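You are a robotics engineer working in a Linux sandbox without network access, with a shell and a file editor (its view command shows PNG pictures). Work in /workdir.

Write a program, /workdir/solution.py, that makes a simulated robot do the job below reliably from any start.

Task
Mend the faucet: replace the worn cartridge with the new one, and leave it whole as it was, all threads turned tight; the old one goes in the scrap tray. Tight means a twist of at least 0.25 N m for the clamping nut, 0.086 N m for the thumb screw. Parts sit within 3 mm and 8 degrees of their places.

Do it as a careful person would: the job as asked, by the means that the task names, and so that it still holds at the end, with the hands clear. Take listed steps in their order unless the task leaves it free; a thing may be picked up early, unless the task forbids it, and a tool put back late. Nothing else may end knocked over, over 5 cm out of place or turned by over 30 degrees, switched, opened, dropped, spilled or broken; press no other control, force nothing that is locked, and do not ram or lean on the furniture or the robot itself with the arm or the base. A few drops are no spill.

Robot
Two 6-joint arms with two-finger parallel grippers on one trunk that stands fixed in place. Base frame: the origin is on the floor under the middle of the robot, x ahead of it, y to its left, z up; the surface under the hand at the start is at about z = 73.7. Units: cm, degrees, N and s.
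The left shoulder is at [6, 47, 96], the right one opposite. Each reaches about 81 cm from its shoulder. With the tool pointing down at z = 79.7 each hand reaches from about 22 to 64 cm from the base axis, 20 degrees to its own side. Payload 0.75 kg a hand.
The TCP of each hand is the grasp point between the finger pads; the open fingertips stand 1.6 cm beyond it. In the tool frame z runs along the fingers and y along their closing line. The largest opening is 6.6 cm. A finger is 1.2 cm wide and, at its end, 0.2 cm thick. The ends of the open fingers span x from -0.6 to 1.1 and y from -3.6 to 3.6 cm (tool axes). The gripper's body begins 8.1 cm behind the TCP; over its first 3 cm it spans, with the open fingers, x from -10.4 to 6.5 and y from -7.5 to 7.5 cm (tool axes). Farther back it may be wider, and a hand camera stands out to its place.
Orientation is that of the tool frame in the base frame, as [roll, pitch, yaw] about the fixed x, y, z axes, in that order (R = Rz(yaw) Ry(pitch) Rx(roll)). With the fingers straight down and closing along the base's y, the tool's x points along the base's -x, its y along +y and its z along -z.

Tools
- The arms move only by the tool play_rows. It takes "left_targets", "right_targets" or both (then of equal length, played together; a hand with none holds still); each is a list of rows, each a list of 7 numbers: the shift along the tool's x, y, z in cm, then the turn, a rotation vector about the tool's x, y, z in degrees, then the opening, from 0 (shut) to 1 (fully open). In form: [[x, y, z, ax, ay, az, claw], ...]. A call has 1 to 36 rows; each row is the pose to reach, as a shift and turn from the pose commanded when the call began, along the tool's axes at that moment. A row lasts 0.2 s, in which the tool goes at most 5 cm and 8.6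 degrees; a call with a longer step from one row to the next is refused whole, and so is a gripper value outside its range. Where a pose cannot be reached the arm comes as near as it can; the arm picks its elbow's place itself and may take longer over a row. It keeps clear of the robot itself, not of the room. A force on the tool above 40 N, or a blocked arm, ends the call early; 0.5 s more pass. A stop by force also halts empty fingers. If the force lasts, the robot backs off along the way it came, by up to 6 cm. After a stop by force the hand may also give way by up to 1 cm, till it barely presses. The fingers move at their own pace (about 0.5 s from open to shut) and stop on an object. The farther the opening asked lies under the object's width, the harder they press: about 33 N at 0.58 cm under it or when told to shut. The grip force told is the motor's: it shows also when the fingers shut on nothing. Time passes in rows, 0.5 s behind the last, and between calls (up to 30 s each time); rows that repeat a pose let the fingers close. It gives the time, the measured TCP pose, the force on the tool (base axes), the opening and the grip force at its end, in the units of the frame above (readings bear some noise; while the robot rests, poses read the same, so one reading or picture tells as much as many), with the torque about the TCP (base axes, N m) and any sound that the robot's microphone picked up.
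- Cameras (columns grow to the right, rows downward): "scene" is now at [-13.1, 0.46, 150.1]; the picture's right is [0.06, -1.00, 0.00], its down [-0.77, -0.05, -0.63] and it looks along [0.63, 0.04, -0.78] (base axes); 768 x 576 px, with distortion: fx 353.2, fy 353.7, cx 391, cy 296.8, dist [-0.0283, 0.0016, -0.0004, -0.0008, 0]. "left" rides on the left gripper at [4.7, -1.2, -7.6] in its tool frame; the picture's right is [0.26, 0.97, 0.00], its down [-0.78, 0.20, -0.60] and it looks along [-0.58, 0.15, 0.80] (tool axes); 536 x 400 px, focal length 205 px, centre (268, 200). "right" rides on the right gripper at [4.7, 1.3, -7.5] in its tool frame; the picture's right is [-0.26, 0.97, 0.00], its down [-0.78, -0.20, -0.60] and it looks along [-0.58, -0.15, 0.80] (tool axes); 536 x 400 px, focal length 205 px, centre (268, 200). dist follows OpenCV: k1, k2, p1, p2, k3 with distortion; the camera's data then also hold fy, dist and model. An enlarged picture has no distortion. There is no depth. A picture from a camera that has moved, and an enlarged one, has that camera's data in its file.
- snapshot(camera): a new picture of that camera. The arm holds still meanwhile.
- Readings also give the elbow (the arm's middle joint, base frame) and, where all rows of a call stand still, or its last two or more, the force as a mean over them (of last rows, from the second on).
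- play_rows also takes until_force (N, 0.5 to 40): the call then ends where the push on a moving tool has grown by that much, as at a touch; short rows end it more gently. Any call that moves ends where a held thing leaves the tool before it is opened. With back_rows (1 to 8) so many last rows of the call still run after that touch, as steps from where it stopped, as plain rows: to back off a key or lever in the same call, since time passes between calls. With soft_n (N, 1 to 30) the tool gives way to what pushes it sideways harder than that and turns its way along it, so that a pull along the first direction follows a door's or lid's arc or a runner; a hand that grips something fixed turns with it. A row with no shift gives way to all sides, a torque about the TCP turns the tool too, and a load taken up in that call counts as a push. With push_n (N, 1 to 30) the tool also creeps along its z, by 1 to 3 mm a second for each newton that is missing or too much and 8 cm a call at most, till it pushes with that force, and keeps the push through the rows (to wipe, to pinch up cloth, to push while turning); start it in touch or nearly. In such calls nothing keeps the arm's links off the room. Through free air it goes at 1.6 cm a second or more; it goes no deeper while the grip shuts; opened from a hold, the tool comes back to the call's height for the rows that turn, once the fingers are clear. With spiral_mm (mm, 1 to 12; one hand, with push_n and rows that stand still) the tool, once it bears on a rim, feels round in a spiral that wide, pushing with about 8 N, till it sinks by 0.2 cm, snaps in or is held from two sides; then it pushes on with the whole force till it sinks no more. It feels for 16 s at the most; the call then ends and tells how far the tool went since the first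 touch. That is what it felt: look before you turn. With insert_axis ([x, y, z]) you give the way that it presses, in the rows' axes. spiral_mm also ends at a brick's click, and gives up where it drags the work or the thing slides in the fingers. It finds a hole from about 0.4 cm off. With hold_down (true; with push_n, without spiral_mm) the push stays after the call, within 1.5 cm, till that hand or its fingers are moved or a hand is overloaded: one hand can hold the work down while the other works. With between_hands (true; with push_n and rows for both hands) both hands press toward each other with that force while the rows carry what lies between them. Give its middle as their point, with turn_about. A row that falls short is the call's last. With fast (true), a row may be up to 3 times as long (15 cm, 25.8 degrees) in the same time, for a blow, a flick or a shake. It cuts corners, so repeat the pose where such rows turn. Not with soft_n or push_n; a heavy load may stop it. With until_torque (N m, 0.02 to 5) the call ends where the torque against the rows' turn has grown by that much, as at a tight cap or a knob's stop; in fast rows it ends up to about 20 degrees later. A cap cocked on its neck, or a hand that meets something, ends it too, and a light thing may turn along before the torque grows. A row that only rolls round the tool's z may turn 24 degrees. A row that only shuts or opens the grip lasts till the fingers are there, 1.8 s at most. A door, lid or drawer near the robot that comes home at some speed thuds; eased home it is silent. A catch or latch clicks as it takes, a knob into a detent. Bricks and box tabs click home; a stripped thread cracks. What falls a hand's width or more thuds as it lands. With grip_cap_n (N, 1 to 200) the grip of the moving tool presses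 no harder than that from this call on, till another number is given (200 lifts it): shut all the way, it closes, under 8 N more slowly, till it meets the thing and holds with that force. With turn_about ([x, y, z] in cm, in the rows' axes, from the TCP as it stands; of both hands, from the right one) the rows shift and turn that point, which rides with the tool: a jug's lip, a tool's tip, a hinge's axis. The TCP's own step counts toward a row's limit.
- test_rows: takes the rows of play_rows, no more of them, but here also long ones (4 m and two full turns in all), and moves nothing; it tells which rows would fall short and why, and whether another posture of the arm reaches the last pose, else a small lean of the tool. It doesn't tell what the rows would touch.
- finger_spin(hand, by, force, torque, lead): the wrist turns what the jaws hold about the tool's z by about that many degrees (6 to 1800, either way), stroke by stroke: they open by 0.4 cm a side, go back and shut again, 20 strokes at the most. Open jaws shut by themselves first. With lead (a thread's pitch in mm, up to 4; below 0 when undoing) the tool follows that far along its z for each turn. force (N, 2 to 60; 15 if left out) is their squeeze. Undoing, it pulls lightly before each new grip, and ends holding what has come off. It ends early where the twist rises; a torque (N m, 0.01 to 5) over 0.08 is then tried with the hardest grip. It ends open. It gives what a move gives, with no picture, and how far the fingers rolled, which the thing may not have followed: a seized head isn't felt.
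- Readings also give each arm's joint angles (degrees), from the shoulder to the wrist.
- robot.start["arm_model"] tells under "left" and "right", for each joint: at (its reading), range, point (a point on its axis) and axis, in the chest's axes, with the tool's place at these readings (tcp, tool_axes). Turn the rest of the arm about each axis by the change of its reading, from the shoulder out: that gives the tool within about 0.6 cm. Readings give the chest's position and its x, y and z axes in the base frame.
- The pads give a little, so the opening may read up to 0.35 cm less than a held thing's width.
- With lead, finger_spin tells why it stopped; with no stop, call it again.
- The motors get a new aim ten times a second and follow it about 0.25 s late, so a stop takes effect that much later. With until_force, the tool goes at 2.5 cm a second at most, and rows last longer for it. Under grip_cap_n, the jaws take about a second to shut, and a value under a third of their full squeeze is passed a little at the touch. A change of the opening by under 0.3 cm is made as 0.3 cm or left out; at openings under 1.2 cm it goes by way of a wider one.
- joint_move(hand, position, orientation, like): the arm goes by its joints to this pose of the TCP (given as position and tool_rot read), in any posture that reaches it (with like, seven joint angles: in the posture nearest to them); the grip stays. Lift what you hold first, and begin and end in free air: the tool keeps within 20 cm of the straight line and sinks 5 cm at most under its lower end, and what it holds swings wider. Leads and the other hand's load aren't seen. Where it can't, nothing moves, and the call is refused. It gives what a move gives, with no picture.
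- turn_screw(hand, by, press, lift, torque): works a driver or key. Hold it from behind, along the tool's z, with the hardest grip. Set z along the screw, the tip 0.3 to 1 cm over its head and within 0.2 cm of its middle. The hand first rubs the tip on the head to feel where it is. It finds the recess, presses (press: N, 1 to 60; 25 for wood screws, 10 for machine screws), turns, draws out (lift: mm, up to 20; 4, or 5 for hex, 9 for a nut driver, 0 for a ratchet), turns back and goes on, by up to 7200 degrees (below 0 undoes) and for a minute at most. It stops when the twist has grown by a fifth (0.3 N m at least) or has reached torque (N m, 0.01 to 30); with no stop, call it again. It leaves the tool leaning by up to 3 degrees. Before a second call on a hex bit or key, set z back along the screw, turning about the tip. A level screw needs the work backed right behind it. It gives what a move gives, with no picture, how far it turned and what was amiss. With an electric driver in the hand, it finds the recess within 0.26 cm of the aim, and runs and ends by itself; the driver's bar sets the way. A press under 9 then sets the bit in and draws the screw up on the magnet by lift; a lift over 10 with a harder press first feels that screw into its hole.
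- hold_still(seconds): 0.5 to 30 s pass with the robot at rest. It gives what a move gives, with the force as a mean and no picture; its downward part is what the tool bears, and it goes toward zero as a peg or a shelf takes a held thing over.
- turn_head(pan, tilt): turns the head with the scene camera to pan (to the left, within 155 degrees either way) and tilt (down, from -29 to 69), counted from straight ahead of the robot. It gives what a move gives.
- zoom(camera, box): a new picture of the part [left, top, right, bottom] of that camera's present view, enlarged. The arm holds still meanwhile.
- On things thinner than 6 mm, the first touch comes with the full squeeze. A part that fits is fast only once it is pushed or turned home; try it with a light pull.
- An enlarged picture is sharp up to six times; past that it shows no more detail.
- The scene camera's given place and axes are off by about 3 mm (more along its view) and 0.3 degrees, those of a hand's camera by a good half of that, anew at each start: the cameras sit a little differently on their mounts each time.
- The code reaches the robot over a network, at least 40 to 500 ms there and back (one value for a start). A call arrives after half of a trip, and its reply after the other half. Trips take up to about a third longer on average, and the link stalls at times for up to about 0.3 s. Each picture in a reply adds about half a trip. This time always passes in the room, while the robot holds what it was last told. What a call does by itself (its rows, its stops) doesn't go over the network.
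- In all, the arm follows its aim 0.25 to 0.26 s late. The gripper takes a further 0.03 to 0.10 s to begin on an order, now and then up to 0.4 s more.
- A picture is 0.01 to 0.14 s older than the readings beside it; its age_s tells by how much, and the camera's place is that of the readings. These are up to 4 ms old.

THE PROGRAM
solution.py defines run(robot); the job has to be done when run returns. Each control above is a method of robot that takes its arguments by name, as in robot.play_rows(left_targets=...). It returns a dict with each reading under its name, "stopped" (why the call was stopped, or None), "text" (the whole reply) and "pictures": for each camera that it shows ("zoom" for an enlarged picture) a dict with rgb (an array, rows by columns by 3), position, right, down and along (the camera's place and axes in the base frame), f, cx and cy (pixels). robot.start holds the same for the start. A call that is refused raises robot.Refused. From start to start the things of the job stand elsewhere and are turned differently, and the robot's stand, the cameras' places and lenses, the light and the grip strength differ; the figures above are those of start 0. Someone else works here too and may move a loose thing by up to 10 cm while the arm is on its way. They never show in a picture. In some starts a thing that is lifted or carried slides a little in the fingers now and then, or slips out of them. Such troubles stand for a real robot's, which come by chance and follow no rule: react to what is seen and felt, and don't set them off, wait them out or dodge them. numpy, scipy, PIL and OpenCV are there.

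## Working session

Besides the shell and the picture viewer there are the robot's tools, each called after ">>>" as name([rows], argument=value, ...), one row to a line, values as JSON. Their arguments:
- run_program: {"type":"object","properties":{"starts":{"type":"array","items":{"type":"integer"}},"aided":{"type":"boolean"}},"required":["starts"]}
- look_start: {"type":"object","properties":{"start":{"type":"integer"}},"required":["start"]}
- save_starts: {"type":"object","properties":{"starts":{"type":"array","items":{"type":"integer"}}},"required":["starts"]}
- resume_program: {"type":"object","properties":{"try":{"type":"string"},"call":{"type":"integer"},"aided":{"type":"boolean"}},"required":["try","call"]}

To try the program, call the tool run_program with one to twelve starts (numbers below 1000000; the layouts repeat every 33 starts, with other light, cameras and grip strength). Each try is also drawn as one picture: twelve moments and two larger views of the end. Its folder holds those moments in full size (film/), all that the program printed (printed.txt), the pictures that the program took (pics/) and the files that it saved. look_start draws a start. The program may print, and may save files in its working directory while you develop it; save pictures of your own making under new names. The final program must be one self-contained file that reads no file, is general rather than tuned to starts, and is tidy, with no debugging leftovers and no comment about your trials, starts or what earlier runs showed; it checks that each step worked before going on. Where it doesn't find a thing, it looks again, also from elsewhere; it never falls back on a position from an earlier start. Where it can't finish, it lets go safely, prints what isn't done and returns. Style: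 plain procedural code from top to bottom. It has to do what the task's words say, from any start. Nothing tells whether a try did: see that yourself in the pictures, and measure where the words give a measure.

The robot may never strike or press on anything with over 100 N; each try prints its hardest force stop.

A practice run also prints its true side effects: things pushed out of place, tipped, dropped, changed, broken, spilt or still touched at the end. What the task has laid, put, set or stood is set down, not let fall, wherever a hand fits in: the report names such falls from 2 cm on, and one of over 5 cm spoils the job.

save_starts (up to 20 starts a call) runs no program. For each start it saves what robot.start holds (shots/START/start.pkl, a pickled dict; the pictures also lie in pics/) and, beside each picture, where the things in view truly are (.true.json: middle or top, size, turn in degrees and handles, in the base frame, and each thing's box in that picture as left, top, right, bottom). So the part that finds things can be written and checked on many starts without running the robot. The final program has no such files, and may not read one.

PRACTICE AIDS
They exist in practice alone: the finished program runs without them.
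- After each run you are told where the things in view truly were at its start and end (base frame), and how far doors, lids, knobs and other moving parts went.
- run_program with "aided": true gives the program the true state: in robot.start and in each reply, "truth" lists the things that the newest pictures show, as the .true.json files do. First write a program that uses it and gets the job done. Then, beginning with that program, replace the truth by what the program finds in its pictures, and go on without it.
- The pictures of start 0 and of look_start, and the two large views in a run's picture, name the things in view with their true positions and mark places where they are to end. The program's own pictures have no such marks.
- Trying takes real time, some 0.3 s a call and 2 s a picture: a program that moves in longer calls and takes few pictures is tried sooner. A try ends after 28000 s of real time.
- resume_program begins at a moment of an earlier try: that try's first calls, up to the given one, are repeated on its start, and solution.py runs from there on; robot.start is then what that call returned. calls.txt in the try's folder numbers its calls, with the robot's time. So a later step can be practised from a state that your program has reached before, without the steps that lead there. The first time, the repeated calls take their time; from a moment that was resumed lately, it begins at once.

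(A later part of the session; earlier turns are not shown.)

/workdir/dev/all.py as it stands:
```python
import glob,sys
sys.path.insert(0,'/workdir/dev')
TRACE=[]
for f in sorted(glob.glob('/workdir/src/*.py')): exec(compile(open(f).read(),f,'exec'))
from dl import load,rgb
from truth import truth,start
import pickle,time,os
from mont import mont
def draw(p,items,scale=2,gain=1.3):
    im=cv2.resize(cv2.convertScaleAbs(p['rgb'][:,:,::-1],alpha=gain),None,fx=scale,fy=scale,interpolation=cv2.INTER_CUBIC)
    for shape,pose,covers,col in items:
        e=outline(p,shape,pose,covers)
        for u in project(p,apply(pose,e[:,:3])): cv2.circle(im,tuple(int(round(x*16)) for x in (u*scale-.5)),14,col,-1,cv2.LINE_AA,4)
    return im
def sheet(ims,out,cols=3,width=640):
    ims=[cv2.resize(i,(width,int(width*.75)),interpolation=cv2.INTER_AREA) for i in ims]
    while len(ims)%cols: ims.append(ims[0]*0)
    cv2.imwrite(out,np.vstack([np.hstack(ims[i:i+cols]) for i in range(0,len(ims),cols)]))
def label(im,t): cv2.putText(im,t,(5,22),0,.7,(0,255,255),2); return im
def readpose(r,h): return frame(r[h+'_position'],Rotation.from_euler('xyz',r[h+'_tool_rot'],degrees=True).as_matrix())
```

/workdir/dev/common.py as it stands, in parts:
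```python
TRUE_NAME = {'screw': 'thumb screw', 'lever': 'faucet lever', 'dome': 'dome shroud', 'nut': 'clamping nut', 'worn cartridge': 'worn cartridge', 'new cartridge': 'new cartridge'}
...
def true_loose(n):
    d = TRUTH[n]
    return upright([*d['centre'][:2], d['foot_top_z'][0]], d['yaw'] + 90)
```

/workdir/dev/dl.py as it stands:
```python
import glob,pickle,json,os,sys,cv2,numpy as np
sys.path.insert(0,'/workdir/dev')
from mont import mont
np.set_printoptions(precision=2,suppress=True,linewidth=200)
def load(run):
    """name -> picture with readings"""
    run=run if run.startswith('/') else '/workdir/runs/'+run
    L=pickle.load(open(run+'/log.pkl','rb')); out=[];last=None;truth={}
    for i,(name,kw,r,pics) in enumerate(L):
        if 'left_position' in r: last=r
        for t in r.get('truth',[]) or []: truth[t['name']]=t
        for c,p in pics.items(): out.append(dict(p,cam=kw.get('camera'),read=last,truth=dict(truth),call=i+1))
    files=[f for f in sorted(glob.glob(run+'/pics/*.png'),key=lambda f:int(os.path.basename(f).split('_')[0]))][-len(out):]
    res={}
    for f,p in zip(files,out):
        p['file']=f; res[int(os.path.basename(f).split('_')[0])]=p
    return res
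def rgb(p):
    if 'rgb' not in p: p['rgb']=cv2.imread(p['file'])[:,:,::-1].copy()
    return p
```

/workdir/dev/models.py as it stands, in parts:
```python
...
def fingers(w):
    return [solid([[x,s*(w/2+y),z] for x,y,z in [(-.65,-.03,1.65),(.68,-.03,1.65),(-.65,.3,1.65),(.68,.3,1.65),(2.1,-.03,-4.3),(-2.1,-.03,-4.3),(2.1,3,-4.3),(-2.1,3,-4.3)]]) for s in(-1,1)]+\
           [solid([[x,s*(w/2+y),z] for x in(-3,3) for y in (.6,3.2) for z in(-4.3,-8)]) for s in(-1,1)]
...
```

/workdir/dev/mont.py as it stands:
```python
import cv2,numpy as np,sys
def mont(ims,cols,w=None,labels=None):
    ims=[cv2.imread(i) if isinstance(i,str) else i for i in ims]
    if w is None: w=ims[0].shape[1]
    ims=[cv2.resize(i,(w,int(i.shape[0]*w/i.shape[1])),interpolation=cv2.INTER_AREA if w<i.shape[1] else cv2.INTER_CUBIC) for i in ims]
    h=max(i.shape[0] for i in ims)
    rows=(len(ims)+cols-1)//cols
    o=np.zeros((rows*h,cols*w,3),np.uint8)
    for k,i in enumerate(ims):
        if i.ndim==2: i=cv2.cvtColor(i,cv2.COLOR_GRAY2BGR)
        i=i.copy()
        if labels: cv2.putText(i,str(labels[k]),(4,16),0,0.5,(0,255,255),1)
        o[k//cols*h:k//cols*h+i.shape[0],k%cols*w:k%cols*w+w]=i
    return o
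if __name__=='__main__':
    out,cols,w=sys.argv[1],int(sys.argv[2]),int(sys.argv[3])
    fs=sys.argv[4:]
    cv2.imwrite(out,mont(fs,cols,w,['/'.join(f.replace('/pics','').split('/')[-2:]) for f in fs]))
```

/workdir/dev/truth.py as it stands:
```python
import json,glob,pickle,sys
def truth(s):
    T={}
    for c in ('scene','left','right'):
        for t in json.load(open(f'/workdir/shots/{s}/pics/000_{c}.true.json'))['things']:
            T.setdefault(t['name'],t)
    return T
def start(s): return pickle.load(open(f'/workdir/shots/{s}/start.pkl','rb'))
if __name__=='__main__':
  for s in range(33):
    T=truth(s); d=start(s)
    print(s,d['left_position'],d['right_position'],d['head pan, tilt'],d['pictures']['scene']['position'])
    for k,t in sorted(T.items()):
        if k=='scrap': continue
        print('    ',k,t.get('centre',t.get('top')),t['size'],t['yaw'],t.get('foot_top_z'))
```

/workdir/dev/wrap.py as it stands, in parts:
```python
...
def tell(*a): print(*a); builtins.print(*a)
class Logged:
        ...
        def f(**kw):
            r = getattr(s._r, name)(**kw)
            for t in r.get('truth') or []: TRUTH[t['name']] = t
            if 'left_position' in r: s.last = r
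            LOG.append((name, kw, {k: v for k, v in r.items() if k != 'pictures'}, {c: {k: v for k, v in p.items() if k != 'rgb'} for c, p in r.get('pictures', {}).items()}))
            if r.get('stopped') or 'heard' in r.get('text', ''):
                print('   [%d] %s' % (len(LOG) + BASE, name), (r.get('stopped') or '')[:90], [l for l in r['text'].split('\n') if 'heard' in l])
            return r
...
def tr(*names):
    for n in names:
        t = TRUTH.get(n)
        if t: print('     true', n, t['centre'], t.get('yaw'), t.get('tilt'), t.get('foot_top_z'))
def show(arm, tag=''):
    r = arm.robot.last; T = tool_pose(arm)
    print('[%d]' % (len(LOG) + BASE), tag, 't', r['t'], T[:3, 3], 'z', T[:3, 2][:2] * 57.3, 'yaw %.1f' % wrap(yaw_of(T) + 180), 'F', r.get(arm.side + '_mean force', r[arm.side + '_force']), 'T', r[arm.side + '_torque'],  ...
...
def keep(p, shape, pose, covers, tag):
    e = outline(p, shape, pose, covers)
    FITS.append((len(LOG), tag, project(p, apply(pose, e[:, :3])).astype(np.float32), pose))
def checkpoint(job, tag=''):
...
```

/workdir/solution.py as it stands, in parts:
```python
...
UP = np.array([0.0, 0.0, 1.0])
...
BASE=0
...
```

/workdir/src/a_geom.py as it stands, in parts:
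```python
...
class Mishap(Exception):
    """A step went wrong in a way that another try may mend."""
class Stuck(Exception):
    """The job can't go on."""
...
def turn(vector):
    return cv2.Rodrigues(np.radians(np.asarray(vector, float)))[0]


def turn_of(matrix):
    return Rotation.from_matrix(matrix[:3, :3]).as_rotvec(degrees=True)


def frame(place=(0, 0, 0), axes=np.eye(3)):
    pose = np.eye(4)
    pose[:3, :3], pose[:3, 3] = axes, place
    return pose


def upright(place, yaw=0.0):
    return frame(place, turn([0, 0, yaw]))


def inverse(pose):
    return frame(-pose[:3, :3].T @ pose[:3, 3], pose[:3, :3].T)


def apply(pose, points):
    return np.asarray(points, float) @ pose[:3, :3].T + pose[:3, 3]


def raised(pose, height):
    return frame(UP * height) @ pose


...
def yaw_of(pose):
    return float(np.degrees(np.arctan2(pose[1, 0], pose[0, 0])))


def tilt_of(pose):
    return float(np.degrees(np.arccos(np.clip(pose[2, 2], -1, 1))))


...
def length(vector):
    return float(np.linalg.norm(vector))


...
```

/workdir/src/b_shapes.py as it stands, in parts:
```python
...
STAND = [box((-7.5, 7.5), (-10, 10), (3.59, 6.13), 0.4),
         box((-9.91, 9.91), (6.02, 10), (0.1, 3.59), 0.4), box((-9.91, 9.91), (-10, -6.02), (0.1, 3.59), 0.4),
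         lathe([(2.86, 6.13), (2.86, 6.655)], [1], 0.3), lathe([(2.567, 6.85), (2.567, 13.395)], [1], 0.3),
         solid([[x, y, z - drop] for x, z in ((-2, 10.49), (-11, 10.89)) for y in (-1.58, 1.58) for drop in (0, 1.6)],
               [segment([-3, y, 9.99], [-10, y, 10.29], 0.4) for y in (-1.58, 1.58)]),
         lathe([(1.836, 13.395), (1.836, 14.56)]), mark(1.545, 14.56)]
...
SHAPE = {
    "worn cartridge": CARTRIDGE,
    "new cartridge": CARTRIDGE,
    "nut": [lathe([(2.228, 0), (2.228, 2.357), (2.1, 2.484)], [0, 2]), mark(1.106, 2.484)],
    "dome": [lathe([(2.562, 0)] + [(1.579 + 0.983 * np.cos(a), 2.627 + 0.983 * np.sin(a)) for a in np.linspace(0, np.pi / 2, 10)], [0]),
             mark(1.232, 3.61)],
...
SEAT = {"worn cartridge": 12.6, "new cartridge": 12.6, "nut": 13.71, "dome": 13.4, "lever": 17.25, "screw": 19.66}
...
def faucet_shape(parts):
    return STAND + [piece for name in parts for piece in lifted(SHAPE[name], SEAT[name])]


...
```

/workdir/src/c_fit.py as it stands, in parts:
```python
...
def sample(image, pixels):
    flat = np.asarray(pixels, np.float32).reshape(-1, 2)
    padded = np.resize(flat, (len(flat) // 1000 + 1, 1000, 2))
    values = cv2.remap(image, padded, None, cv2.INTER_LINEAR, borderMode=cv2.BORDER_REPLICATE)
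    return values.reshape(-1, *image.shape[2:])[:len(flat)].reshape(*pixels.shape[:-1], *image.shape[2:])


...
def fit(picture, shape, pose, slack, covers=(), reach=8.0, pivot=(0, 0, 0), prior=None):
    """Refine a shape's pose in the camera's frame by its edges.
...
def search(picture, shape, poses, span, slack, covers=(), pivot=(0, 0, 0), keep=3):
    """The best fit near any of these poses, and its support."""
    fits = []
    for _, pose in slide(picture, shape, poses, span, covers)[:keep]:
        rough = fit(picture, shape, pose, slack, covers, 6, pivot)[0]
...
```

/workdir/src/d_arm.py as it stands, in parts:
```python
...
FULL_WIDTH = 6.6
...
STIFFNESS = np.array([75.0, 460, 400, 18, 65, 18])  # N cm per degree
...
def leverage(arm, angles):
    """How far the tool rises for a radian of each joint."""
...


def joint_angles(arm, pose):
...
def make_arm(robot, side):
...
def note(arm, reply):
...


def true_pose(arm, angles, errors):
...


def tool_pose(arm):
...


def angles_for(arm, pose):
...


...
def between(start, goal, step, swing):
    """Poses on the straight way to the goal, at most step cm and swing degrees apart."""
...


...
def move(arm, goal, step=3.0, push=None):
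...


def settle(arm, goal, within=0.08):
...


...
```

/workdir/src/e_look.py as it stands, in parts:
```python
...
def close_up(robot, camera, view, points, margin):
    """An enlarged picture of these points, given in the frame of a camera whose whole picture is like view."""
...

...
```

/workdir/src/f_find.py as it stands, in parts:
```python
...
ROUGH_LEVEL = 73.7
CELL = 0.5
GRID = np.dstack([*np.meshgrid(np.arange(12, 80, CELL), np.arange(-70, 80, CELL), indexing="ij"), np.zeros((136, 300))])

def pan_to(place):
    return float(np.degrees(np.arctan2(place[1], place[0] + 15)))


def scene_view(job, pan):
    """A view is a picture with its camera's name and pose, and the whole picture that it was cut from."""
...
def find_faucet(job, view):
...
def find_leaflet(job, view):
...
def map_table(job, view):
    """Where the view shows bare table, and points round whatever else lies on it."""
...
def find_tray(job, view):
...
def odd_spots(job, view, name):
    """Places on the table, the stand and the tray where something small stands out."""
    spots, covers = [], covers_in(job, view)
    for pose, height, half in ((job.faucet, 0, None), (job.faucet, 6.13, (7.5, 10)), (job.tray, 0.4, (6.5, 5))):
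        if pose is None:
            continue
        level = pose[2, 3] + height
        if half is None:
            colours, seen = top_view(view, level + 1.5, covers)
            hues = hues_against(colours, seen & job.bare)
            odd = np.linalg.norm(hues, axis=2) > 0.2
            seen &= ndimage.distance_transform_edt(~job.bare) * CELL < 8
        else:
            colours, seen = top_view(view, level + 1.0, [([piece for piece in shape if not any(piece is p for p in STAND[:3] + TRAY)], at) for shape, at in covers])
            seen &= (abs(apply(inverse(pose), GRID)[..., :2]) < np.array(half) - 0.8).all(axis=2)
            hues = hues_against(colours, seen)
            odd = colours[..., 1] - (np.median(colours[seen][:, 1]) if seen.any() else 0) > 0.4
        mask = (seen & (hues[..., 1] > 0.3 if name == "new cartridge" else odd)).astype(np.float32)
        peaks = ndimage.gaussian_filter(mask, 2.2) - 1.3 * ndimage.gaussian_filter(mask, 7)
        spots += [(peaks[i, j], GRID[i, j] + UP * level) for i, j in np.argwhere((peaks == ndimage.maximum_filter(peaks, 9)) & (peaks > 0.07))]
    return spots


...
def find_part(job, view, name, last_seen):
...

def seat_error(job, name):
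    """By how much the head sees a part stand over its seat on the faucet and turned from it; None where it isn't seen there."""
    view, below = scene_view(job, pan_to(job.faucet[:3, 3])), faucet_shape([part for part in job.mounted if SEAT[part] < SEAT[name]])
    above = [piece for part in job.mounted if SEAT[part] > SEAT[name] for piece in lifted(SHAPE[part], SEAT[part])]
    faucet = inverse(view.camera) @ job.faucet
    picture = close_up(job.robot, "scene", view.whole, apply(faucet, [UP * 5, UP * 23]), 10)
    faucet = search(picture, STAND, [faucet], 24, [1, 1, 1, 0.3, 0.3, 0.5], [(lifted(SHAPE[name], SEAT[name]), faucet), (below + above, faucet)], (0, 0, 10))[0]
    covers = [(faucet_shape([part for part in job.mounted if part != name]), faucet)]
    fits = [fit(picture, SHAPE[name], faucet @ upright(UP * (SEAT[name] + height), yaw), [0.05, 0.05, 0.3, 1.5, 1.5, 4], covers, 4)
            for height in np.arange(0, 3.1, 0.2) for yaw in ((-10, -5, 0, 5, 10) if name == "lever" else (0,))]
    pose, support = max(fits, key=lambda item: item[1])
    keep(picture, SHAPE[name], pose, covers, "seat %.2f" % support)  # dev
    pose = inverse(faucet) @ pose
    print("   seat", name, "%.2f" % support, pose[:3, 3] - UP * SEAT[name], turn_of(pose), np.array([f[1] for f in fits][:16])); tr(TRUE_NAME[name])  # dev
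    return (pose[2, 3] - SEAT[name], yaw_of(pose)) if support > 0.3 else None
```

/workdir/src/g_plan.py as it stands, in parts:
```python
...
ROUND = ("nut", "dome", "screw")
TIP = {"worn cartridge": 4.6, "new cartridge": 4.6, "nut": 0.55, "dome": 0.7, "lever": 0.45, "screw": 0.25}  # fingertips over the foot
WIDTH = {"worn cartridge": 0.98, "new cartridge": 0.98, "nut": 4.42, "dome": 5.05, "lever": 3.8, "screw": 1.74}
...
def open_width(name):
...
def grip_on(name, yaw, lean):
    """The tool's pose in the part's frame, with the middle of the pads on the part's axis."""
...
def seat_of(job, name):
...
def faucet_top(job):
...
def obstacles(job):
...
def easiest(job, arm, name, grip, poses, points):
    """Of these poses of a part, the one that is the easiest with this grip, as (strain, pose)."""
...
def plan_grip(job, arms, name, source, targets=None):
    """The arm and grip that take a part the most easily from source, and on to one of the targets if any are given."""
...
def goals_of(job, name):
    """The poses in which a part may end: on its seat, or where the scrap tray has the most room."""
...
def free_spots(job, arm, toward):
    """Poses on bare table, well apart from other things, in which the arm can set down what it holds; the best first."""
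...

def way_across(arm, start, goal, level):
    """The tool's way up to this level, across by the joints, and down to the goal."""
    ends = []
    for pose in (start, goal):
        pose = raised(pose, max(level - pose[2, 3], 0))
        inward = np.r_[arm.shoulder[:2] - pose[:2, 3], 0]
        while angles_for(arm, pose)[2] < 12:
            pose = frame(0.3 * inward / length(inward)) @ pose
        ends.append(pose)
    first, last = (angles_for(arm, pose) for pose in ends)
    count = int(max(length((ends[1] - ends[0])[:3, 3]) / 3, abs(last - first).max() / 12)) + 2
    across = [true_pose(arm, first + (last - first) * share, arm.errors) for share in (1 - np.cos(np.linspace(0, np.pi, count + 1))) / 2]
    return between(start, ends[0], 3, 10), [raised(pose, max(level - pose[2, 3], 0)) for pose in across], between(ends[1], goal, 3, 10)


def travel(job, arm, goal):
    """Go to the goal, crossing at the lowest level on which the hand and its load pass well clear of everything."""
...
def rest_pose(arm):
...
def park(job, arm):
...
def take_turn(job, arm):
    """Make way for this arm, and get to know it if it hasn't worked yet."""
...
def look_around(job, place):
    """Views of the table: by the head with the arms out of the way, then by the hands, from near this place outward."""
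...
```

View /workdir/tmp/a.png

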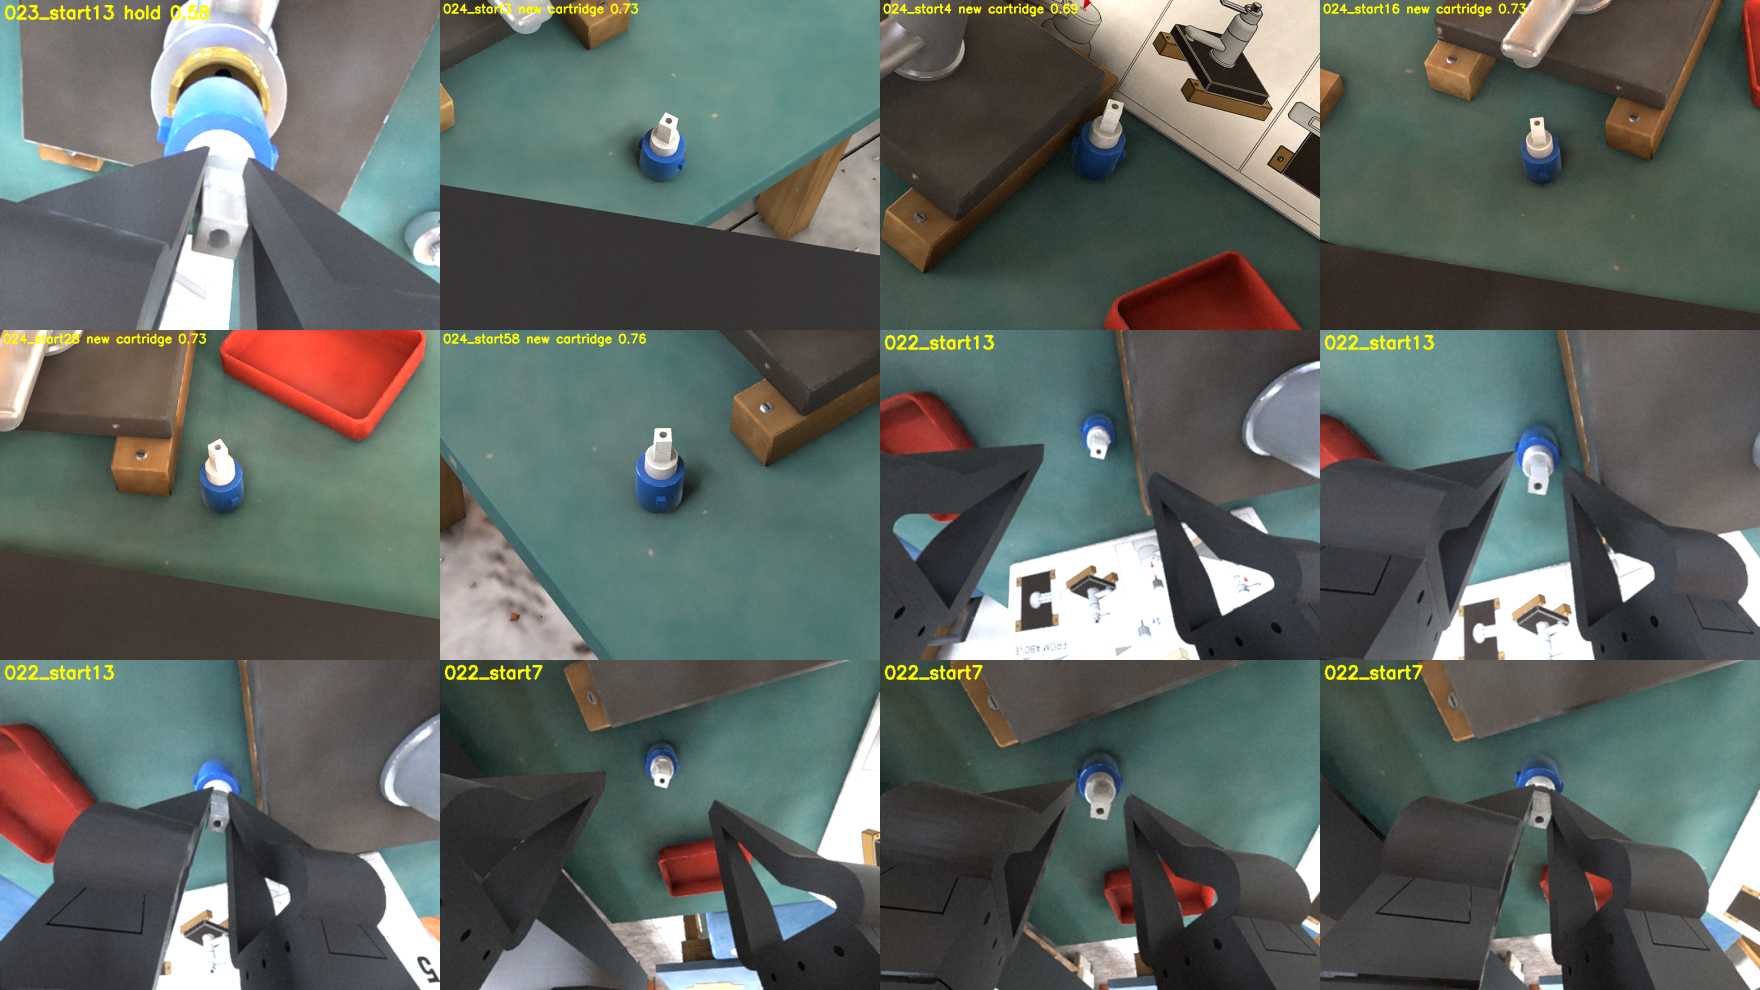

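```bash
cd /workdir && cat > src/h_steps.py <<'E'


# ---------------------------------------------------------------- handling the parts

ENTRY = {"new cartridge": 1.96, "nut": 2.1, "dome": 2.8, "lever": 1.95, "screw": 1.2}  # over its seat, a part meets a narrow fit
CAUGHT = {"new cartridge": 1.3, "nut": 0.75, "dome": 0.8, "lever": 0.7, "screw": 0.6}  # under this height it has entered that fit
PUSHES = {"new cartridge": (0, 3, 6, 9, 12, 16), "dome": (0, 4, 8, 12, 16, 20), "lever": (0, 2, 4)}
PITCH = {"nut": 0.15, "screw": 0.07}


def height_over(arm, pose):
    return (tool_pose(arm) @ arm.hold - pose)[2, 3]


def grasp(arm, name, pose, force=200):
    set_grip(arm, 0, force)
    show(arm, "grasp " + name)  # dev
    if abs(arm.width - WIDTH[name] + 0.1) > 0.4:
        set_grip(arm, open_width(name))
        raise Mishap(f"the fingers didn't get hold of the {name}")
    arm.held, arm.hold = name, inverse(tool_pose(arm)) @ pose


def release(arm):
    move(arm, tool_pose(arm), push=0)
    set_grip(arm, open_width(arm.held))
    arm.held = None


def light_step(arm):
    """How far past a touch the hand may be sent down for it to bear on with some 6 N."""
    return float(np.clip(6 * np.radians(leverage(arm, arm.angles) ** 2 / STIFFNESS).sum(), 0.25, 0.7))


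def work_down(arm, target, twist, push=0):
    """Let the held part down by one step toward the target, twisting it to and fro; gives how far it sank."""
    before = height_over(arm, target)
    goal = raised(target, before - light_step(arm))
    path = between(tool_pose(arm), goal @ inverse(arm.hold), 0.3, 5)
    if twist:
        path += [goal @ upright(0, twist * a) @ inverse(arm.hold) for a in (0.6, 1, 0.4, -0.4, -1, -0.4, 0.4, 0.7, 0, -0.5, 0)]
    follow(arm, path, push)
    print("      down", twist, push, (tool_pose(arm) @ arm.hold - target)[:3, 3], arm.robot.last[arm.side + "_force"], TRUTH.get(TRUE_NAME[arm.held], {}).get("centre"))  # dev
    return before - height_over(arm, target)


def lower(arm, target, floor, twist=0):
    """Let the held part down till it bears on something or is only floor cm over the target."""
    while height_over(arm, target) > floor:
        if work_down(arm, target, 0) < 0.3 * light_step(arm) and (not twist or work_down(arm, target, twist) < 0.12):
            break


def reach_mounted(job, arm, name, grip):
    tool = seat_of(job, name) @ grip
    above = raised(tool, max(faucet_top(job) + 1.2 - seat_of(job, name)[2, 3] - TIP[name], 2))
    take_turn(job, arm)
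    set_grip(arm, FULL_WIDTH)
    travel(job, arm, above)
    sight(job, arm)
    set_grip(arm, open_width(name))
    settle(arm, above, 0.2)
    move(arm, tool, 1.0)
    settle(arm, tool, 0.12)


def swivel(arm, seat, name, lean, first, last, push=None, rate=20):
    count = int(np.ceil(abs(last - first) / (rate if lean == 0 else min(rate, 8))))
    return follow(arm, [seat @ grip_on(name, yaw, lean) for yaw in np.linspace(first, last, count + 1)[1:]], push)


def comes_free(arm, pull=0):
    """Try the held part with a pull."""
    before = tool_pose(arm)
    move(arm, raised(before, 0.7), 0.3, push=-pull)
    show(arm, "pulled %d %.2f" % (pull, (tool_pose(arm) - before)[2, 3])); tr(TRUE_NAME[arm.held])  # dev
    return (tool_pose(arm) - before)[2, 3] > 0.3


def unscrew(job, arm, name):
    """Undo a thread stroke by stroke; ends with the free part in the fingers."""
    lean, low, high = plan_strokes(job, arm, name)
    print("strokes", name, lean, low, high)  # dev
    reach_mounted(job, arm, name, grip_on(name, low, lean))
    turns, seat = 0, seat_of(job, name)
    while turns < 8:
        grasp(arm, name, seat)
        turns += (high - low) / 360
        seat = raised(seat_of(job, name), min(turns, 3.4) * PITCH[name])
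        swivel(arm, seat, name, lean, low, high, 0, 15)
        show(arm, "turned %.2f" % turns); tr(TRUE_NAME[name])  # dev
        if turns > 3.3 and comes_free(arm):
            return
        release(arm)
        swivel(arm, seat, name, lean, high, low)
        settle(arm, seat @ grip_on(name, low, lean), 0.15)
    raise Stuck(f"the {name} doesn't come undone")


def take_off(job, arm, name):
    """Free a part and draw it straight up off the faucet."""
    seat = seat_of(job, name)
    if name == "nut":
        unscrew(job, arm, name)
    else:
        plan = name == "worn cartridge" and plan_grip(job, [arm], name, seat, goals_of(job, name)) or plan_grip(job, [arm], name, seat)
        if not plan:
            raise Stuck(f"the {name} is out of reach")
        reach_mounted(job, arm, name, plan[1])
        grasp(arm, name, seat)
        if not any(comes_free(arm, pull) for pull in (0, 5, 10, 15, 20, 25)):
            release(arm)
            raise Mishap(f"the {name} doesn't come off")
    job.mounted = [part for part in job.mounted if SEAT[part] < SEAT[name]]
    for _ in range(12):
        if height_over(arm, seat) < ENTRY.get(name, 2):
            move(arm, raised(seat, height_over(arm, seat) + 1.2) @ inverse(arm.hold), 0.4, push=0)
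    move(arm, raised(seat, faucet_top(job) + 1.2 - seat[2, 3]) @ inverse(arm.hold), 0.6, push=0)
    check_hold(job, arm)
    tr(TRUE_NAME[name])  # dev


def set_down(job, arm, target):
    name = arm.held
    travel(job, arm, raised(target, 3.5) @ inverse(arm.hold))
    check_hold(job, arm)
    move(arm, raised(target, 0.9) @ inverse(arm.hold), 0.8)
    lower(arm, target, -2)
    pose = tool_pose(arm) @ arm.hold
    release(arm)
    job.loose[name] = upright(pose[:3, 3], yaw_of(pose))
    print("set down", name, pose[:3, 3]); tr(TRUE_NAME[name])  # dev
    move(arm, raised(tool_pose(arm), 4), 1.0)


def pick_up(job, arm, name, grip):
    expected = job.loose[name]
    take_turn(job, arm)
    set_grip(arm, FULL_WIDTH)
    travel(job, arm, raised(expected @ grip, 5.5))
    for height, span in ((4, 70), (0, 30)):
        if not look_at_loose(job, arm, name, span):
            job.last_seen = job.loose.pop(name)[:3, 3]
            raise Mishap(f"the {name} is no longer where it was")
        if length((job.loose[name] - expected)[:2, 3]) > 2.5 or length(turn_of(inverse(expected) @ job.loose[name])) > 25:
            raise Mishap(f"the {name} lies otherwise than it seemed")
        if height:
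            set_grip(arm, open_width(name))
            settle(arm, raised(job.loose[name] @ grip, height), 0.25)
            move(arm, raised(job.loose[name] @ grip, 0.5), 1.0)
    settle(arm, job.loose[name] @ grip, 0.12)
    grasp(arm, name, job.loose[name])
    del job.loose[name]
    move(arm, raised(tool_pose(arm), 3), 0.8, push=0)
    check_hold(job, arm)
    tr(TRUE_NAME[name])  # dev


def insert(job, arm, target):
    """Bring the held part down onto the faucet till it has entered its fit, feeling round in a spiral if need be."""
    name = arm.held
    travel(job, arm, raised(target, faucet_top(job) + 1.0 - target[2, 3]) @ inverse(arm.hold))
    check_hold(job, arm)
    settle(arm, raised(target, faucet_top(job) + 0.6 - target[2, 3]) @ inverse(arm.hold), 0.15)
    for attempt in range(12):
        aside = frame(0.13 * np.sqrt(max(attempt - 1, 0)) * turn([0, 0, 137.5 * attempt])[0]) @ target
        settle(arm, raised(aside, ENTRY[name] + 0.45) @ inverse(arm.hold))
        lower(arm, aside, 0.15, 10 if name in ROUND else 6)
        print("   insert", name, attempt, "%.2f" % height_over(arm, target)); tr(TRUE_NAME[name])  # dev
        if height_over(arm, target) < CAUGHT[name]:
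            return
        move(arm, raised(aside, ENTRY[name] + 0.45) @ inverse(arm.hold), 0.5, push=0)
        check_hold(job, arm)
    raise Mishap(f"the {name} doesn't go in")


def put_on(job, arm, target):
    name = arm.held
    insert(job, arm, target)
    for push in PUSHES.get(name, ()):
        work_down(arm, target, 5, push)
        if height_over(arm, target) < 0.1 and name != "dome":
            break
    release(arm)
    job.mounted += [name, "screw"] if name == "lever" and job.screw_in_lever else [name]
    tr(TRUE_NAME[name])  # dev
    move(arm, raised(tool_pose(arm), 3), 1.0)
E
cat > src/i_job.py <<'E'


# ---------------------------------------------------------------- the job

def survey(job):
    """Find the faucet, the leaflet, the bare table and the scrap tray."""
    for view in look_around(job, np.array([38, 9, ROUGH_LEVEL])):
        if job.faucet is None:
            job.faucet = find_faucet(job, view)
            if job.faucet is None:
                continue
            job.worker, job.helper = sorted(job.arms.values(), key=lambda arm: length((arm.shoulder - job.faucet[:3, 3])[:2]))
            job.leaflet = find_leaflet(job, view)
            job.bare, job.clutter = map_table(job, view)
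        job.tray = find_tray(job, view)
        if job.tray is not None:
            return
    raise Stuck("the faucet isn't to be found" if job.faucet is None else "the scrap tray isn't to be found")


def locate(job, name):
    for view in look_around(job, job.last_seen):
        pose = find_part(job, view, name, job.last_seen)
        if pose is not None:
            job.loose[name] = pose
            if name == "new cartridge" and name in TRUTH: job.loose[name] = upright(pose[:3, 3], yaw_of(true_loose(name)))  # dev
            job.clutter = map_table(job, view)[1]
            return
    raise Stuck(f"the {name} isn't to be found")


def fetch(job, name, arms, goals):
    """Get a part into a hand, if possible so that one of these arms can take it on to a goal; gives the arm that has it."""
    for arm in job.arms.values():
        if arm.held == name:
            return arm
    if name in job.mounted:
        take_off(job, job.worker, name)
        return job.worker
    if name not in job.loose:
        locate(job, name)
    plan = plan_grip(job, arms, name, job.loose[name], goals) or plan_grip(job, job.arms.values(), name, job.loose[name])
    if not plan:
        raise Stuck(f"the {name} lies out of reach")
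    pick_up(job, plan[0], name, plan[1])
    return plan[0]


def lay_aside(job, name):
    if name in job.mounted or job.worker.held == name:
        arm = fetch(job, name, [job.worker], None)
        spots = free_spots(job, arm, (job.faucet[:3, 3] + arm.shoulder + [38, 0, 0]) / 2)
        if not spots:
            raise Stuck(f"there is no room for the {name}")
        set_down(job, arm, spots[0])
    elif name not in job.loose:
        locate(job, name)
    return True


def deliver(job, name):
    """Take a part to its goal, or else to a place from which it can be taken there; tells whether it has arrived."""
    arms = list(job.arms.values()) if name == "worn cartridge" else [job.worker]
    goals = goals_of(job, name)
    arm = fetch(job, name, arms, goals)
    goal = easiest(job, arm, name, inverse(arm.hold), goals, obstacles(job))[1] if any(arm is other for other in arms) else None
    if goal is None:
        for spot in free_spots(job, arm, [28, 0, 0]):
            if plan_grip(job, arms, name, spot, goals):
                set_down(job, arm, spot)
                return False
        raise Stuck(f"the {name} can't be brought to its place")
    if name == "worn cartridge":
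        set_down(job, arm, goal)
    else:
        put_on(job, arm, goal)
        park(job, arm)
        seat_error(job, name)
    return True


def loosen(job, name):
    arm = job.worker
    unscrew(job, arm, name)
    move(arm, raised(seat_of(job, name), 0.15) @ inverse(arm.hold), 0.3, push=0) if False else move(arm, raised(tool_pose(arm), -0.5), 0.3, push=0)
    release(arm)
    return True


def persist(job, step, name):
    """Try a step till it has worked."""
    for _ in range(10):
        try:
            checkpoint(job, step.__name__ + " " + name)  # dev
            if step(job, name):
                return
        except Mishap as mishap:
            print(f"Trying again: {mishap}.")
            tell("[%d] MISHAP %s" % (len(LOG) + BASE, mishap))  # dev
            for arm in job.arms.values():
                if arm.held and arm.width < WIDTH[arm.held] * 0.6:
                    arm.held, job.last_seen = None, tool_pose(arm)[:3, 3]
    raise Stuck("too many tries failed")


STEPS = [(loosen, "screw"), (lay_aside, "lever"), (lay_aside, "dome"), (lay_aside, "nut"), (deliver, "worn cartridge"),
         (deliver, "new cartridge"), (deliver, "nut")]


def new_job(robot):
    return SimpleNamespace(robot=robot, arms={side: make_arm(robot, side) for side in ("left", "right")}, worker=None, helper=None,
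                           faucet=None, tray=None, leaflet=None, bare=None, clutter=np.zeros((0, 3)), loose={}, done=0,
                           mounted=["worn cartridge", "nut", "dome", "lever", "screw"], screw_in_lever=True, last_seen=np.array([24, 3, ROUGH_LEVEL]))


def prepare(job):
    for arm in job.arms.values():
        swing_to(arm, rest_pose(arm))
    survey(job)
    locate(job, "new cartridge")
E
python3 - <<'E'
def sub(path, old, new, count=1):
    s=open(path).read()
    assert old in s, (path, old)
    open(path,'w').write(s.replace(old,new,count))
sub('/workdir/src/f_find.py','def pan_to(place):','''def at_places(cells, places):
    return sample(cells.astype(np.float32), ((places - GRID[0, 0]) / CELL)[..., 1::-1])


def pan_to(place):''')
sub('/workdir/src/i_job.py',"move(arm, raised(seat_of(job, name), 0.15) @ inverse(arm.hold), 0.3, push=0) if False else ","")
E
cat > dev/sub.py <<'E'
def sub(path, old, new, count=1):
    path='/workdir/'+path
    s=open(path).read()
    assert old in s, (path, old)
    open(path,'w').write(s.replace(old,new,count))
def redef(path, name, new):
    """replace a top-level function"""
    import re
    path='/workdir/'+path
    s=open(path).read()
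    m=re.search(r'^def %s\(.*?(?=^\S|\Z)'%name, s, re.S|re.M)
    assert m, name
    tail='\n\n' if m.end()<len(s) else ''
    open(path,'w').write(s[:m.start()]+(new.strip('\n')+'\n'+tail if new else '')+s[m.end():])
E
cat > dev/sim.py <<'E'
"""offline check of the planning alone: python3 dev/sim.py [starts]"""
exec(open('/workdir/dev/all.py').read())
import builtins
LOG=[];BASE=0;TRUTH={};TRUE_NAME={k:k for k in SHAPE}
def nop(*a,**k): pass
print=tr=show=keep=checkpoint=nop; tell=builtins.print
EV=[]
def play(arm,aims):
    arm.angles=joint_angles(arm,aims[-1]); arm.aim=aims[-1]
    for a in aims:
        q=joint_angles(arm,a)
        if (q<arm.limits[0]).any() or (q>arm.limits[1]).any() or q[2]<5 or q[4]<8:
            if not EV or not EV[-1].startswith('LIM'): EV.append('LIM%s'%q.round())
    return True
def follow(arm,path,push=None): return play(arm,path)
def swing_to(arm,pose): play(arm,[pose])
def set_grip(arm,o,force=200): arm.opening=arm.width=o
def grasp(arm,name,pose,force=200):
    arm.held,arm.hold,arm.width=name,inverse(tool_pose(arm))@pose,WIDTH[name]
    e='%s:%s%d'%(name[:3],arm.side[0].upper(),round(180-tilt_of(tool_pose(arm))))
    if not EV or EV[-1]!=e: EV.append(e)
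def sight(job,arm): arm.sightings.append(0); return True
def check_hold(job,arm): return True
def look_at_loose(*a): return True
def seat_error(*a): return 0,0
def lower(arm,target,floor,twist=0): move(arm,target@inverse(arm.hold))
def work_down(*a): return 0
_ps=plan_strokes
def plan_strokes(*a):
    r=_ps(*a); EV.append('(%d)'%(r[2]-r[1])); return r
def setup(s):
    T=truth(s); job=new_job(SimpleNamespace(start=start(s)))
    d=T.get('dome shroud')
    if not d or 'new cartridge' not in T or 'scrap' not in T: return None
    job.faucet=F=upright([*d['centre'][:2], d['foot_top_z'][0] - 13.4], d['yaw'] + 90)
    c=T['new cartridge']; job.loose['new cartridge']=upright([*c['centre'][:2],F[2,3]],c['yaw']+90)
    job.tray=upright([*T['scrap']['top'][:2],F[2,3]],T['scrap']['yaw'])
    l=T.get('leaflet'); job.leaflet=upright([*l['centre'][:2],F[2,3]],l['yaw']+90)@frame([-8.6,0,0]) if l else F@frame([13,-16,0])
    job.worker, job.helper = sorted(job.arms.values(), key=lambda arm: length((arm.shoulder - job.faucet[:3, 3])[:2]))
    G=apply(inverse(F),GRID); Lf=apply(inverse(job.leaflet),GRID); Tr=apply(inverse(job.tray),GRID)
    job.bare=(GRID[...,0]>24.5)&(G[...,0]>-21)&(G[...,1]<45)&(G[...,1]>-45)&~((abs(G[...,0]-3)<14)&(abs(G[...,1])<11.5))&~((abs(G[...,0]+15)<3)&(abs(G[...,1]-20)<4))&~((Lf[...,0]>-1)&(abs(Lf[...,1])<22))&~((abs(Tr[...,0])<7)&(abs(Tr[...,1])<6))
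    for arm in job.arms.values(): swing_to(arm,rest_pose(arm))
    return job
if __name__=='__main__':
  for s in [int(a) for a in sys.argv[1:]] or sorted(int(x) for x in os.listdir('/workdir/shots')):
    job=setup(s)
    if not job: continue
    EV.clear(); t0=time.time()
    try:
        for step,name in STEPS:
            if step.__name__!='tighten': persist(job,step,name)
    except Stuck as e: EV.append('STUCK %s'%e)
    tell(s,'%.0f'%length((job.worker.shoulder-job.faucet[:3,3])[:2]),' '.join(EV),'%.0fs'%(time.time()-t0))
E
timeout 570 python3 dev/sim.py 0 1 3 4 6 16 25 58
```

```text
Traceback (most recent call last):
  File "/workdir/dev/sim.py", line 51, in <module>
    if step.__name__!='tighten': persist(job,step,name)
                                 ~~~~~~~^^^^^^^^^^^^^^^
  File "/workdir/src/i_job.py", line 95, in persist
    if step(job, name):
       ~~~~^^^^^^^^^^^
  File "/workdir/src/i_job.py", line 57, in lay_aside
    locate(job, name)
    ~~~~~~^^^^^^^^^^^
  File "/workdir/src/i_job.py", line 22, in locate
    for view in look_around(job, job.last_seen):
                ~~~~~~~~~~~^^^^^^^^^^^^^^^^^^^^
  File "/workdir/src/g_plan.py", line 190, in look_around
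    yield scene_view(job, pan_to(place) + aside)
          ~~~~~~~~~~^^^^^^^^^^^^^^^^^^^^^^^^^^^^
  File "/workdir/src/f_find.py", line 20, in scene_view
    job.robot.turn_head(pan=pan, tilt=55)
    ^^^^^^^^^^^^^^^^^^^
AttributeError: 'types.SimpleNamespace' object has no attribute 'turn_head'
```

```bash
cd /workdir && python3 - <<'E'
exec(open('dev/sub.py').read())
sub('src/h_steps.py','job.mounted = [part for part in job.mounted if SEAT[part] < SEAT[name]]','del job.mounted[job.mounted.index(name):]')
redef('src/f_find.py','seat_error','''
def seat_error(job, name):
    """By how much the head sees a part stand over its seat on the faucet and turned from it; None where it isn't seen there."""
    view = scene_view(job, pan_to(job.faucet[:3, 3]))
    faucet = inverse(view.camera) @ job.faucet
    picture = close_up(job.robot, "scene", view.whole, apply(faucet, [UP * 2, UP * 23]), 10)
    faucet = search(picture, STAND, [faucet], 24, [1, 1, 1, 0.3, 0.3, 0.5], [(faucet_shape([*job.mounted, name]), faucet)], (0, 0, 10))[0]
    covers = [(faucet_shape([part for part in job.mounted if part != name]), faucet)]
    fits = [fit(picture, SHAPE[name], faucet @ upright(UP * (SEAT[name] + height), yaw), [0.05, 0.05, 0.3, 1.5, 1.5, 4], covers, 4)
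            for height in np.arange(0, 3.1, 0.2) for yaw in ((-10, -5, 0, 5, 10) if name == "lever" else (0,))]
    pose, support = max(fits, key=lambda item: item[1])
    keep(picture, SHAPE[name], pose, covers, "seat %.2f" % support)  # dev
    pose = inverse(faucet) @ pose
    print("   seat", name, "%.2f" % support, pose[:3, 3] - UP * SEAT[name], turn_of(pose), np.array([f[1] for f in fits][:16])); tr(TRUE_NAME[name])  # dev
    return (pose[2, 3] - SEAT[name], yaw_of(pose)) if support > 0.3 else None
''')
sub('src/f_find.py','[(faucet_shape([*job.mounted, name]), faucet)]','[(faucet_shape([*job.mounted, name])[len(STAND):], faucet)]')
sub('src/i_job.py','(deliver, "nut")]','(deliver, "nut"), (tighten, "nut"), (deliver, "dome"), (deliver, "lever"), (tighten, "screw")]')
sub('src/i_job.py','def persist(','''def tighten(job, name):
    screw_in(job, job.worker, name)
    park(job, job.worker)
    seat_error(job, name)
    return True


def persist(''')
open('src/h_steps.py','a').write('''

def twist_of(arm):
    """The torque that the hand puts on the held part about the faucet's axis, clockwise."""
    readings = [note(arm, arm.robot.hold_still(seconds=0.5))[arm.side + "_torque"] for _ in range(2)]
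    return np.mean(readings, axis=0)


def screw_in(job, arm, name):
    lean, low, high = plan_strokes(job, arm, name)
    print("strokes", name, lean, low, high)  # dev
    reach_mounted(job, arm, name, raised(grip_on(name, high, lean), 3 * PITCH[name]))
    turns, seat = 0, raised(seat_of(job, name), 3 * PITCH[name])
    while turns < 3.7:
        grasp(arm, name, seat, {"nut": 16, "screw": 12}[name])
        yaw = high
        while yaw > low:
            stroke = min(yaw - low, max((2.5 - turns) * 360, 45))
            turns += stroke / 360
            seat = raised(seat_of(job, name), max(3 - turns, 0) * PITCH[name])
            swivel(arm, seat, name, lean, yaw, yaw - stroke, 3, 15)
            yaw -= stroke
            show(arm, "in %.2f lag %s" % (turns, (TRACE[-1][4] - TRACE[-1][5]))); tr(TRUE_NAME[name])  # dev
        release(arm)
        swivel(arm, seat, name, lean, yaw, high)
        settle(arm, seat @ grip_on(name, high, lean), 0.15)
    checkpoint(job, "snug " + name)  # dev
    move(arm, raised(tool_pose(arm), 2), 1.0)
''')
E
timeout 570 python3 dev/sim.py 0 1 3 4 6 16 25 58
```

```text
0 47 (180) scr:L0 lev:L0 dom:L0 (180) nut:L0 LIM[ -45.  -54.   72.   -0.   72. -180.] wor:L18 new:L0 nut:L0 dom:L0 lev:L0 3s
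1 45 (180) scr:L0 lev:L0 dom:L0 (180) nut:L0 wor:L38 new:L10 nut:L0 dom:L0 lev:L0 3s
3 45 (180) scr:L0 lev:L0 dom:L0 (180) nut:L0 LIM[-43. -56.  77.   0.  69. 180.] wor:L0 wor:R25 new:L0 nut:L0 dom:L0 lev:L0 3s
4 61 (110) scr:R25 lev:R25 dom:R18 (120) nut:R18 LIM[ 54. -18.   0. -17. 100.  61.] wor:R18 new:R18 nut:R18 dom:R18 lev:R18 3s
6 55 (180) scr:L0 lev:L0 dom:L0 (180) nut:L0 wor:L25 new:L10 nut:L0 dom:L0 lev:L0 3s
16 51 (180) scr:L0 lev:L0 dom:L0 (180) nut:L0 LIM[ -38.  -46.   58.   -0.   77. -180.] wor:L25 new:L0 nut:L0 dom:L0 lev:L0 3s
25 45 (180) scr:L0 lev:L0 dom:L0 (180) nut:L0 LIM[ -42.  -56.   76.   -0.   70. -180.] wor:L32 new:L10 nut:L0 dom:L0 lev:L0 3s
58 66 (100) scr:R50 lev:R44 dom:R32 (100) nut:R44 wor:R32 new:R32 nut:R32 dom:R32 lev:R44 2s
```

```bash
cd /workdir && python3 - <<'E'
exec(open('dev/sub.py').read())
sub('src/h_steps.py','''    for _ in range(12):
        if height_over(arm, seat) < ENTRY.get(name, 2):
            move(arm, raised(seat, height_over(arm, seat) + 1.2) @ inverse(arm.hold), 0.4, push=0)
    move(arm, raised(seat, faucet_top(job) + 1.2 - seat[2, 3]) @ inverse(arm.hold), 0.6, push=0)
''','''    seat = upright(seat[:3, 3], yaw_of(tool_pose(arm) @ arm.hold))
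    for pull in (0, 0, 0, 5, 10, 15):
        if height_over(arm, seat) < 1.5:
            move(arm, raised(seat, height_over(arm, seat) + 1.2) @ inverse(arm.hold), 0.4, push=-pull)
    move(arm, raised(seat, faucet_top(job) + 1.2 - seat[2, 3]) @ inverse(arm.hold), 0.6, push=0)
''')
redef('src/g_plan.py','way_across','''
def no_lower_than(arm, pose, level):
    """The pose raised to this level, and drawn in as far as the arm's length then asks."""
    pose, inward = raised(pose, max(level - pose[2, 3], 0)), np.r_[arm.shoulder[:2] - pose[:2, 3], 0]
    while angles_for(arm, pose)[2] < 15:
        pose = frame(0.3 * inward / length(inward)) @ pose
    return pose


def way_across(arm, start, goal, level):
    """The tool's way up to this level, across by the joints, and down to the goal."""
    ends = [no_lower_than(arm, pose, level) for pose in (start, goal)]
    first, last = (angles_for(arm, pose) for pose in ends)
    count = int(max(length((ends[1] - ends[0])[:3, 3]) / 3, abs(last - first).max() / 12)) + 2
    across = [true_pose(arm, first + (last - first) * share, arm.errors) for share in (1 - np.cos(np.linspace(0, np.pi, count + 1))) / 2]
    return between(start, ends[0], 3, 10), [no_lower_than(arm, pose, level) for pose in across], between(ends[1], goal, 3, 10)
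''')
E
timeout 570 python3 dev/sim.py | sed 's/(180) scr:L0 lev:L0 dom:L0 (180) nut:L0/../; s/nut:L0 dom:L0 lev:L0/../'
```

```text
0 47 .. wor:L18 new:L0 .. 3s
1 45 .. wor:L38 new:L10 .. 3s
2 52 .. wor:L32 new:L10 .. 3s
3 45 .. wor:L0 wor:R25 new:L0 .. 4s
4 61 (110) scr:R25 lev:R25 dom:R18 (120) nut:R18 LIM[ 42. -18.   0.  17. 100. -61.] wor:R18 new:R18 nut:R18 dom:R18 lev:R18 4s
5 50 .. wor:L0 wor:R0 new:R0 new:L10 .. 4s
6 55 .. wor:L25 new:L10 .. 3s
7 43 .. wor:L32 new:L0 .. 3s
8 48 .. wor:L38 new:L25 .. 3s
9 48 .. wor:L44 new:L0 .. 3s
10 56 (160) scr:L10 lev:L10 dom:L10 (180) nut:L10 wor:L10 STUCK the worn cartridge can't be brought to its place 3s
11 49 .. wor:L50 new:L18 .. 3s
12 50 .. wor:L38 new:L18 .. 3s
13 46 .. wor:L38 new:L0 .. 3s
14 52 .. wor:L18 new:L0 .. 3s
15 49 .. wor:L44 new:L18 .. 3s
16 51 .. wor:L25 new:L0 .. 3s
17 50 .. wor:L50 new:L0 .. 3s
18 45 .. wor:L18 new:L0 .. 3s
19 49 .. wor:L0 STUCK the worn cartridge can't be brought to its place 3s
20 43 .. wor:L10 new:L18 .. 3s
21 54 .. wor:L38 new:L0 .. 3s
22 47 .. wor:L44 new:L25 .. 3s
23 39 .. wor:L18 new:L0 .. 3s
24 50 .. wor:L0 STUCK the worn cartridge can't be brought to its place 3s
25 45 .. wor:L32 new:L10 .. 3s
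26 40 .. wor:L25 new:L0 .. 3s
27 49 .. wor:L44 new:L32 .. 3s
28 36 .. wor:L0 new:L0 .. 3s
29 49 .. wor:L0 wor:R0 new:L10 .. 4s
30 39 .. wor:L18 new:L0 .. 3s
31 50 .. wor:L50 new:L0 .. 3s
32 49 .. wor:L25 new:L18 .. 3s
33 47 .. wor:L18 new:L0 .. 3s
34 52 .. wor:L0 wor:R0 new:R0 new:L10 .. 4s
35 52 .. wor:L32 new:L10 .. 3s
36 55 .. wor:L0 wor:R0 new:L0 .. 4s
37 32 .. wor:L0 new:L0 .. 3s
38 50 .. wor:L0 wor:R0 new:R0 new:L10 .. 4s
39 57 (120) scr:L10 lev:L10 dom:L10 (180) nut:L10 LIM[-51. -19.   0.  11. 110. -90.] wor:L38 new:R10 new:L32 nut:L10 dom:L10 lev:L10 3s
40 43 .. wor:L32 new:L0 .. 3s
41 48 .. wor:L38 new:L25 .. 3s
42 48 .. wor:L44 new:L0 .. 3s
43 56 (150) scr:L10 lev:L10 dom:L10 (180) nut:L10 wor:L10 STUCK the worn cartridge can't be brought to its place 3s
44 49 .. wor:L50 new:L18 .. 3s
45 50 .. wor:L38 new:L18 .. 3s
46 53 .. wor:L0 wor:R0 new:L18 .. 5s
47 52 .. wor:L18 new:L0 .. 3s
48 64 (100) scr:L38 lev:L25 dom:L25 (100) nut:L32 wor:L32 new:R0 new:L25 nut:L32 dom:L25 lev:L25 3s
49 51 .. wor:L25 new:L0 .. 3s
50 50 .. wor:L0 wor:R0 new:L0 .. 4s
51 45 .. wor:L18 new:L0 .. 3s
52 56 (140) scr:L10 lev:L10 dom:L10 (180) nut:L10 wor:L10 wor:R0 new:L25 nut:L10 dom:L10 lev:L10 3s
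53 43 .. wor:L10 new:L18 .. 3s
54 50 .. wor:L25 new:L0 .. 3s
55 47 .. wor:L44 new:L25 .. 3s
56 39 .. wor:L18 new:L0 .. 3s
57 50 .. wor:L0 STUCK the worn cartridge can't be brought to its place 3s
58 66 (100) scr:R50 lev:R44 dom:R32 (100) nut:R44 wor:R32 new:R32 nut:R32 dom:R32 lev:R44 3s
59 40 .. wor:L25 new:L0 .. 3s
60 52 .. wor:L32 new:L18 .. 3s
61 36 .. wor:L0 new:L0 .. 3s
62 49 .. wor:L0 wor:R0 new:L10 .. 4s
63 39 .. wor:L18 new:L0 .. 3s
64 57 (120) scr:L10 lev:L10 dom:L10 (180) nut:L10 LIM[-53. -19.   0.  11. 110. -90.] wor:L10 STUCK the worn cartridge can't be brought to its place 3s
65 49 .. wor:L25 new:L18 .. 3s
69 55 (180) scr:L10 lev:L0 dom:L0 (180) nut:L0 wor:L0 wor:R0 new:L0 .. 4s
70 61 (99) scr:R25 lev:R25 dom:R18 (109) nut:R18 wor:R18 new:R18 nut:R18 dom:R18 lev:R18 3s
93 52 .. wor:L32 new:L18 .. 3s
102 55 .. wor:L0 wor:R0 new:L0 .. 4s
103 61 (110) scr:R25 lev:R25 dom:R18 (110) nut:R18 wor:R18 new:R18 nut:R18 dom:R18 lev:R18 4s
126 52 .. wor:L32 new:L18 .. 3s
135 45 .. wor:L0 wor:R25 new:L0 .. 4s
136 61 (100) scr:R25 lev:R25 dom:R18 (110) nut:R18 LIM[ 43. -21.   3.  16.  99. -57.] wor:R18 new:R18 nut:R18 dom:R18 lev:R25 3s
159 52 .. wor:L32 new:L18 .. 3s
169 61 (100) scr:R25 lev:R25 dom:R18 (110) nut:R18 LIM[ 43. -21.   4.  16.  98. -57.] wor:R18 new:R18 nut:R18 dom:R18 lev:R25 3s
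202 61 (100) scr:R25 lev:R25 dom:R18 (110) nut:R18 wor:R18 new:R18 nut:R18 dom:R18 lev:R18 4s
1000 56 (170) scr:L10 lev:L10 dom:L10 (180) nut:L10 wor:L0 STUCK the worn cartridge can't be brought to its place 3s
5003 43 .. wor:L10 new:L18 .. 3s
```

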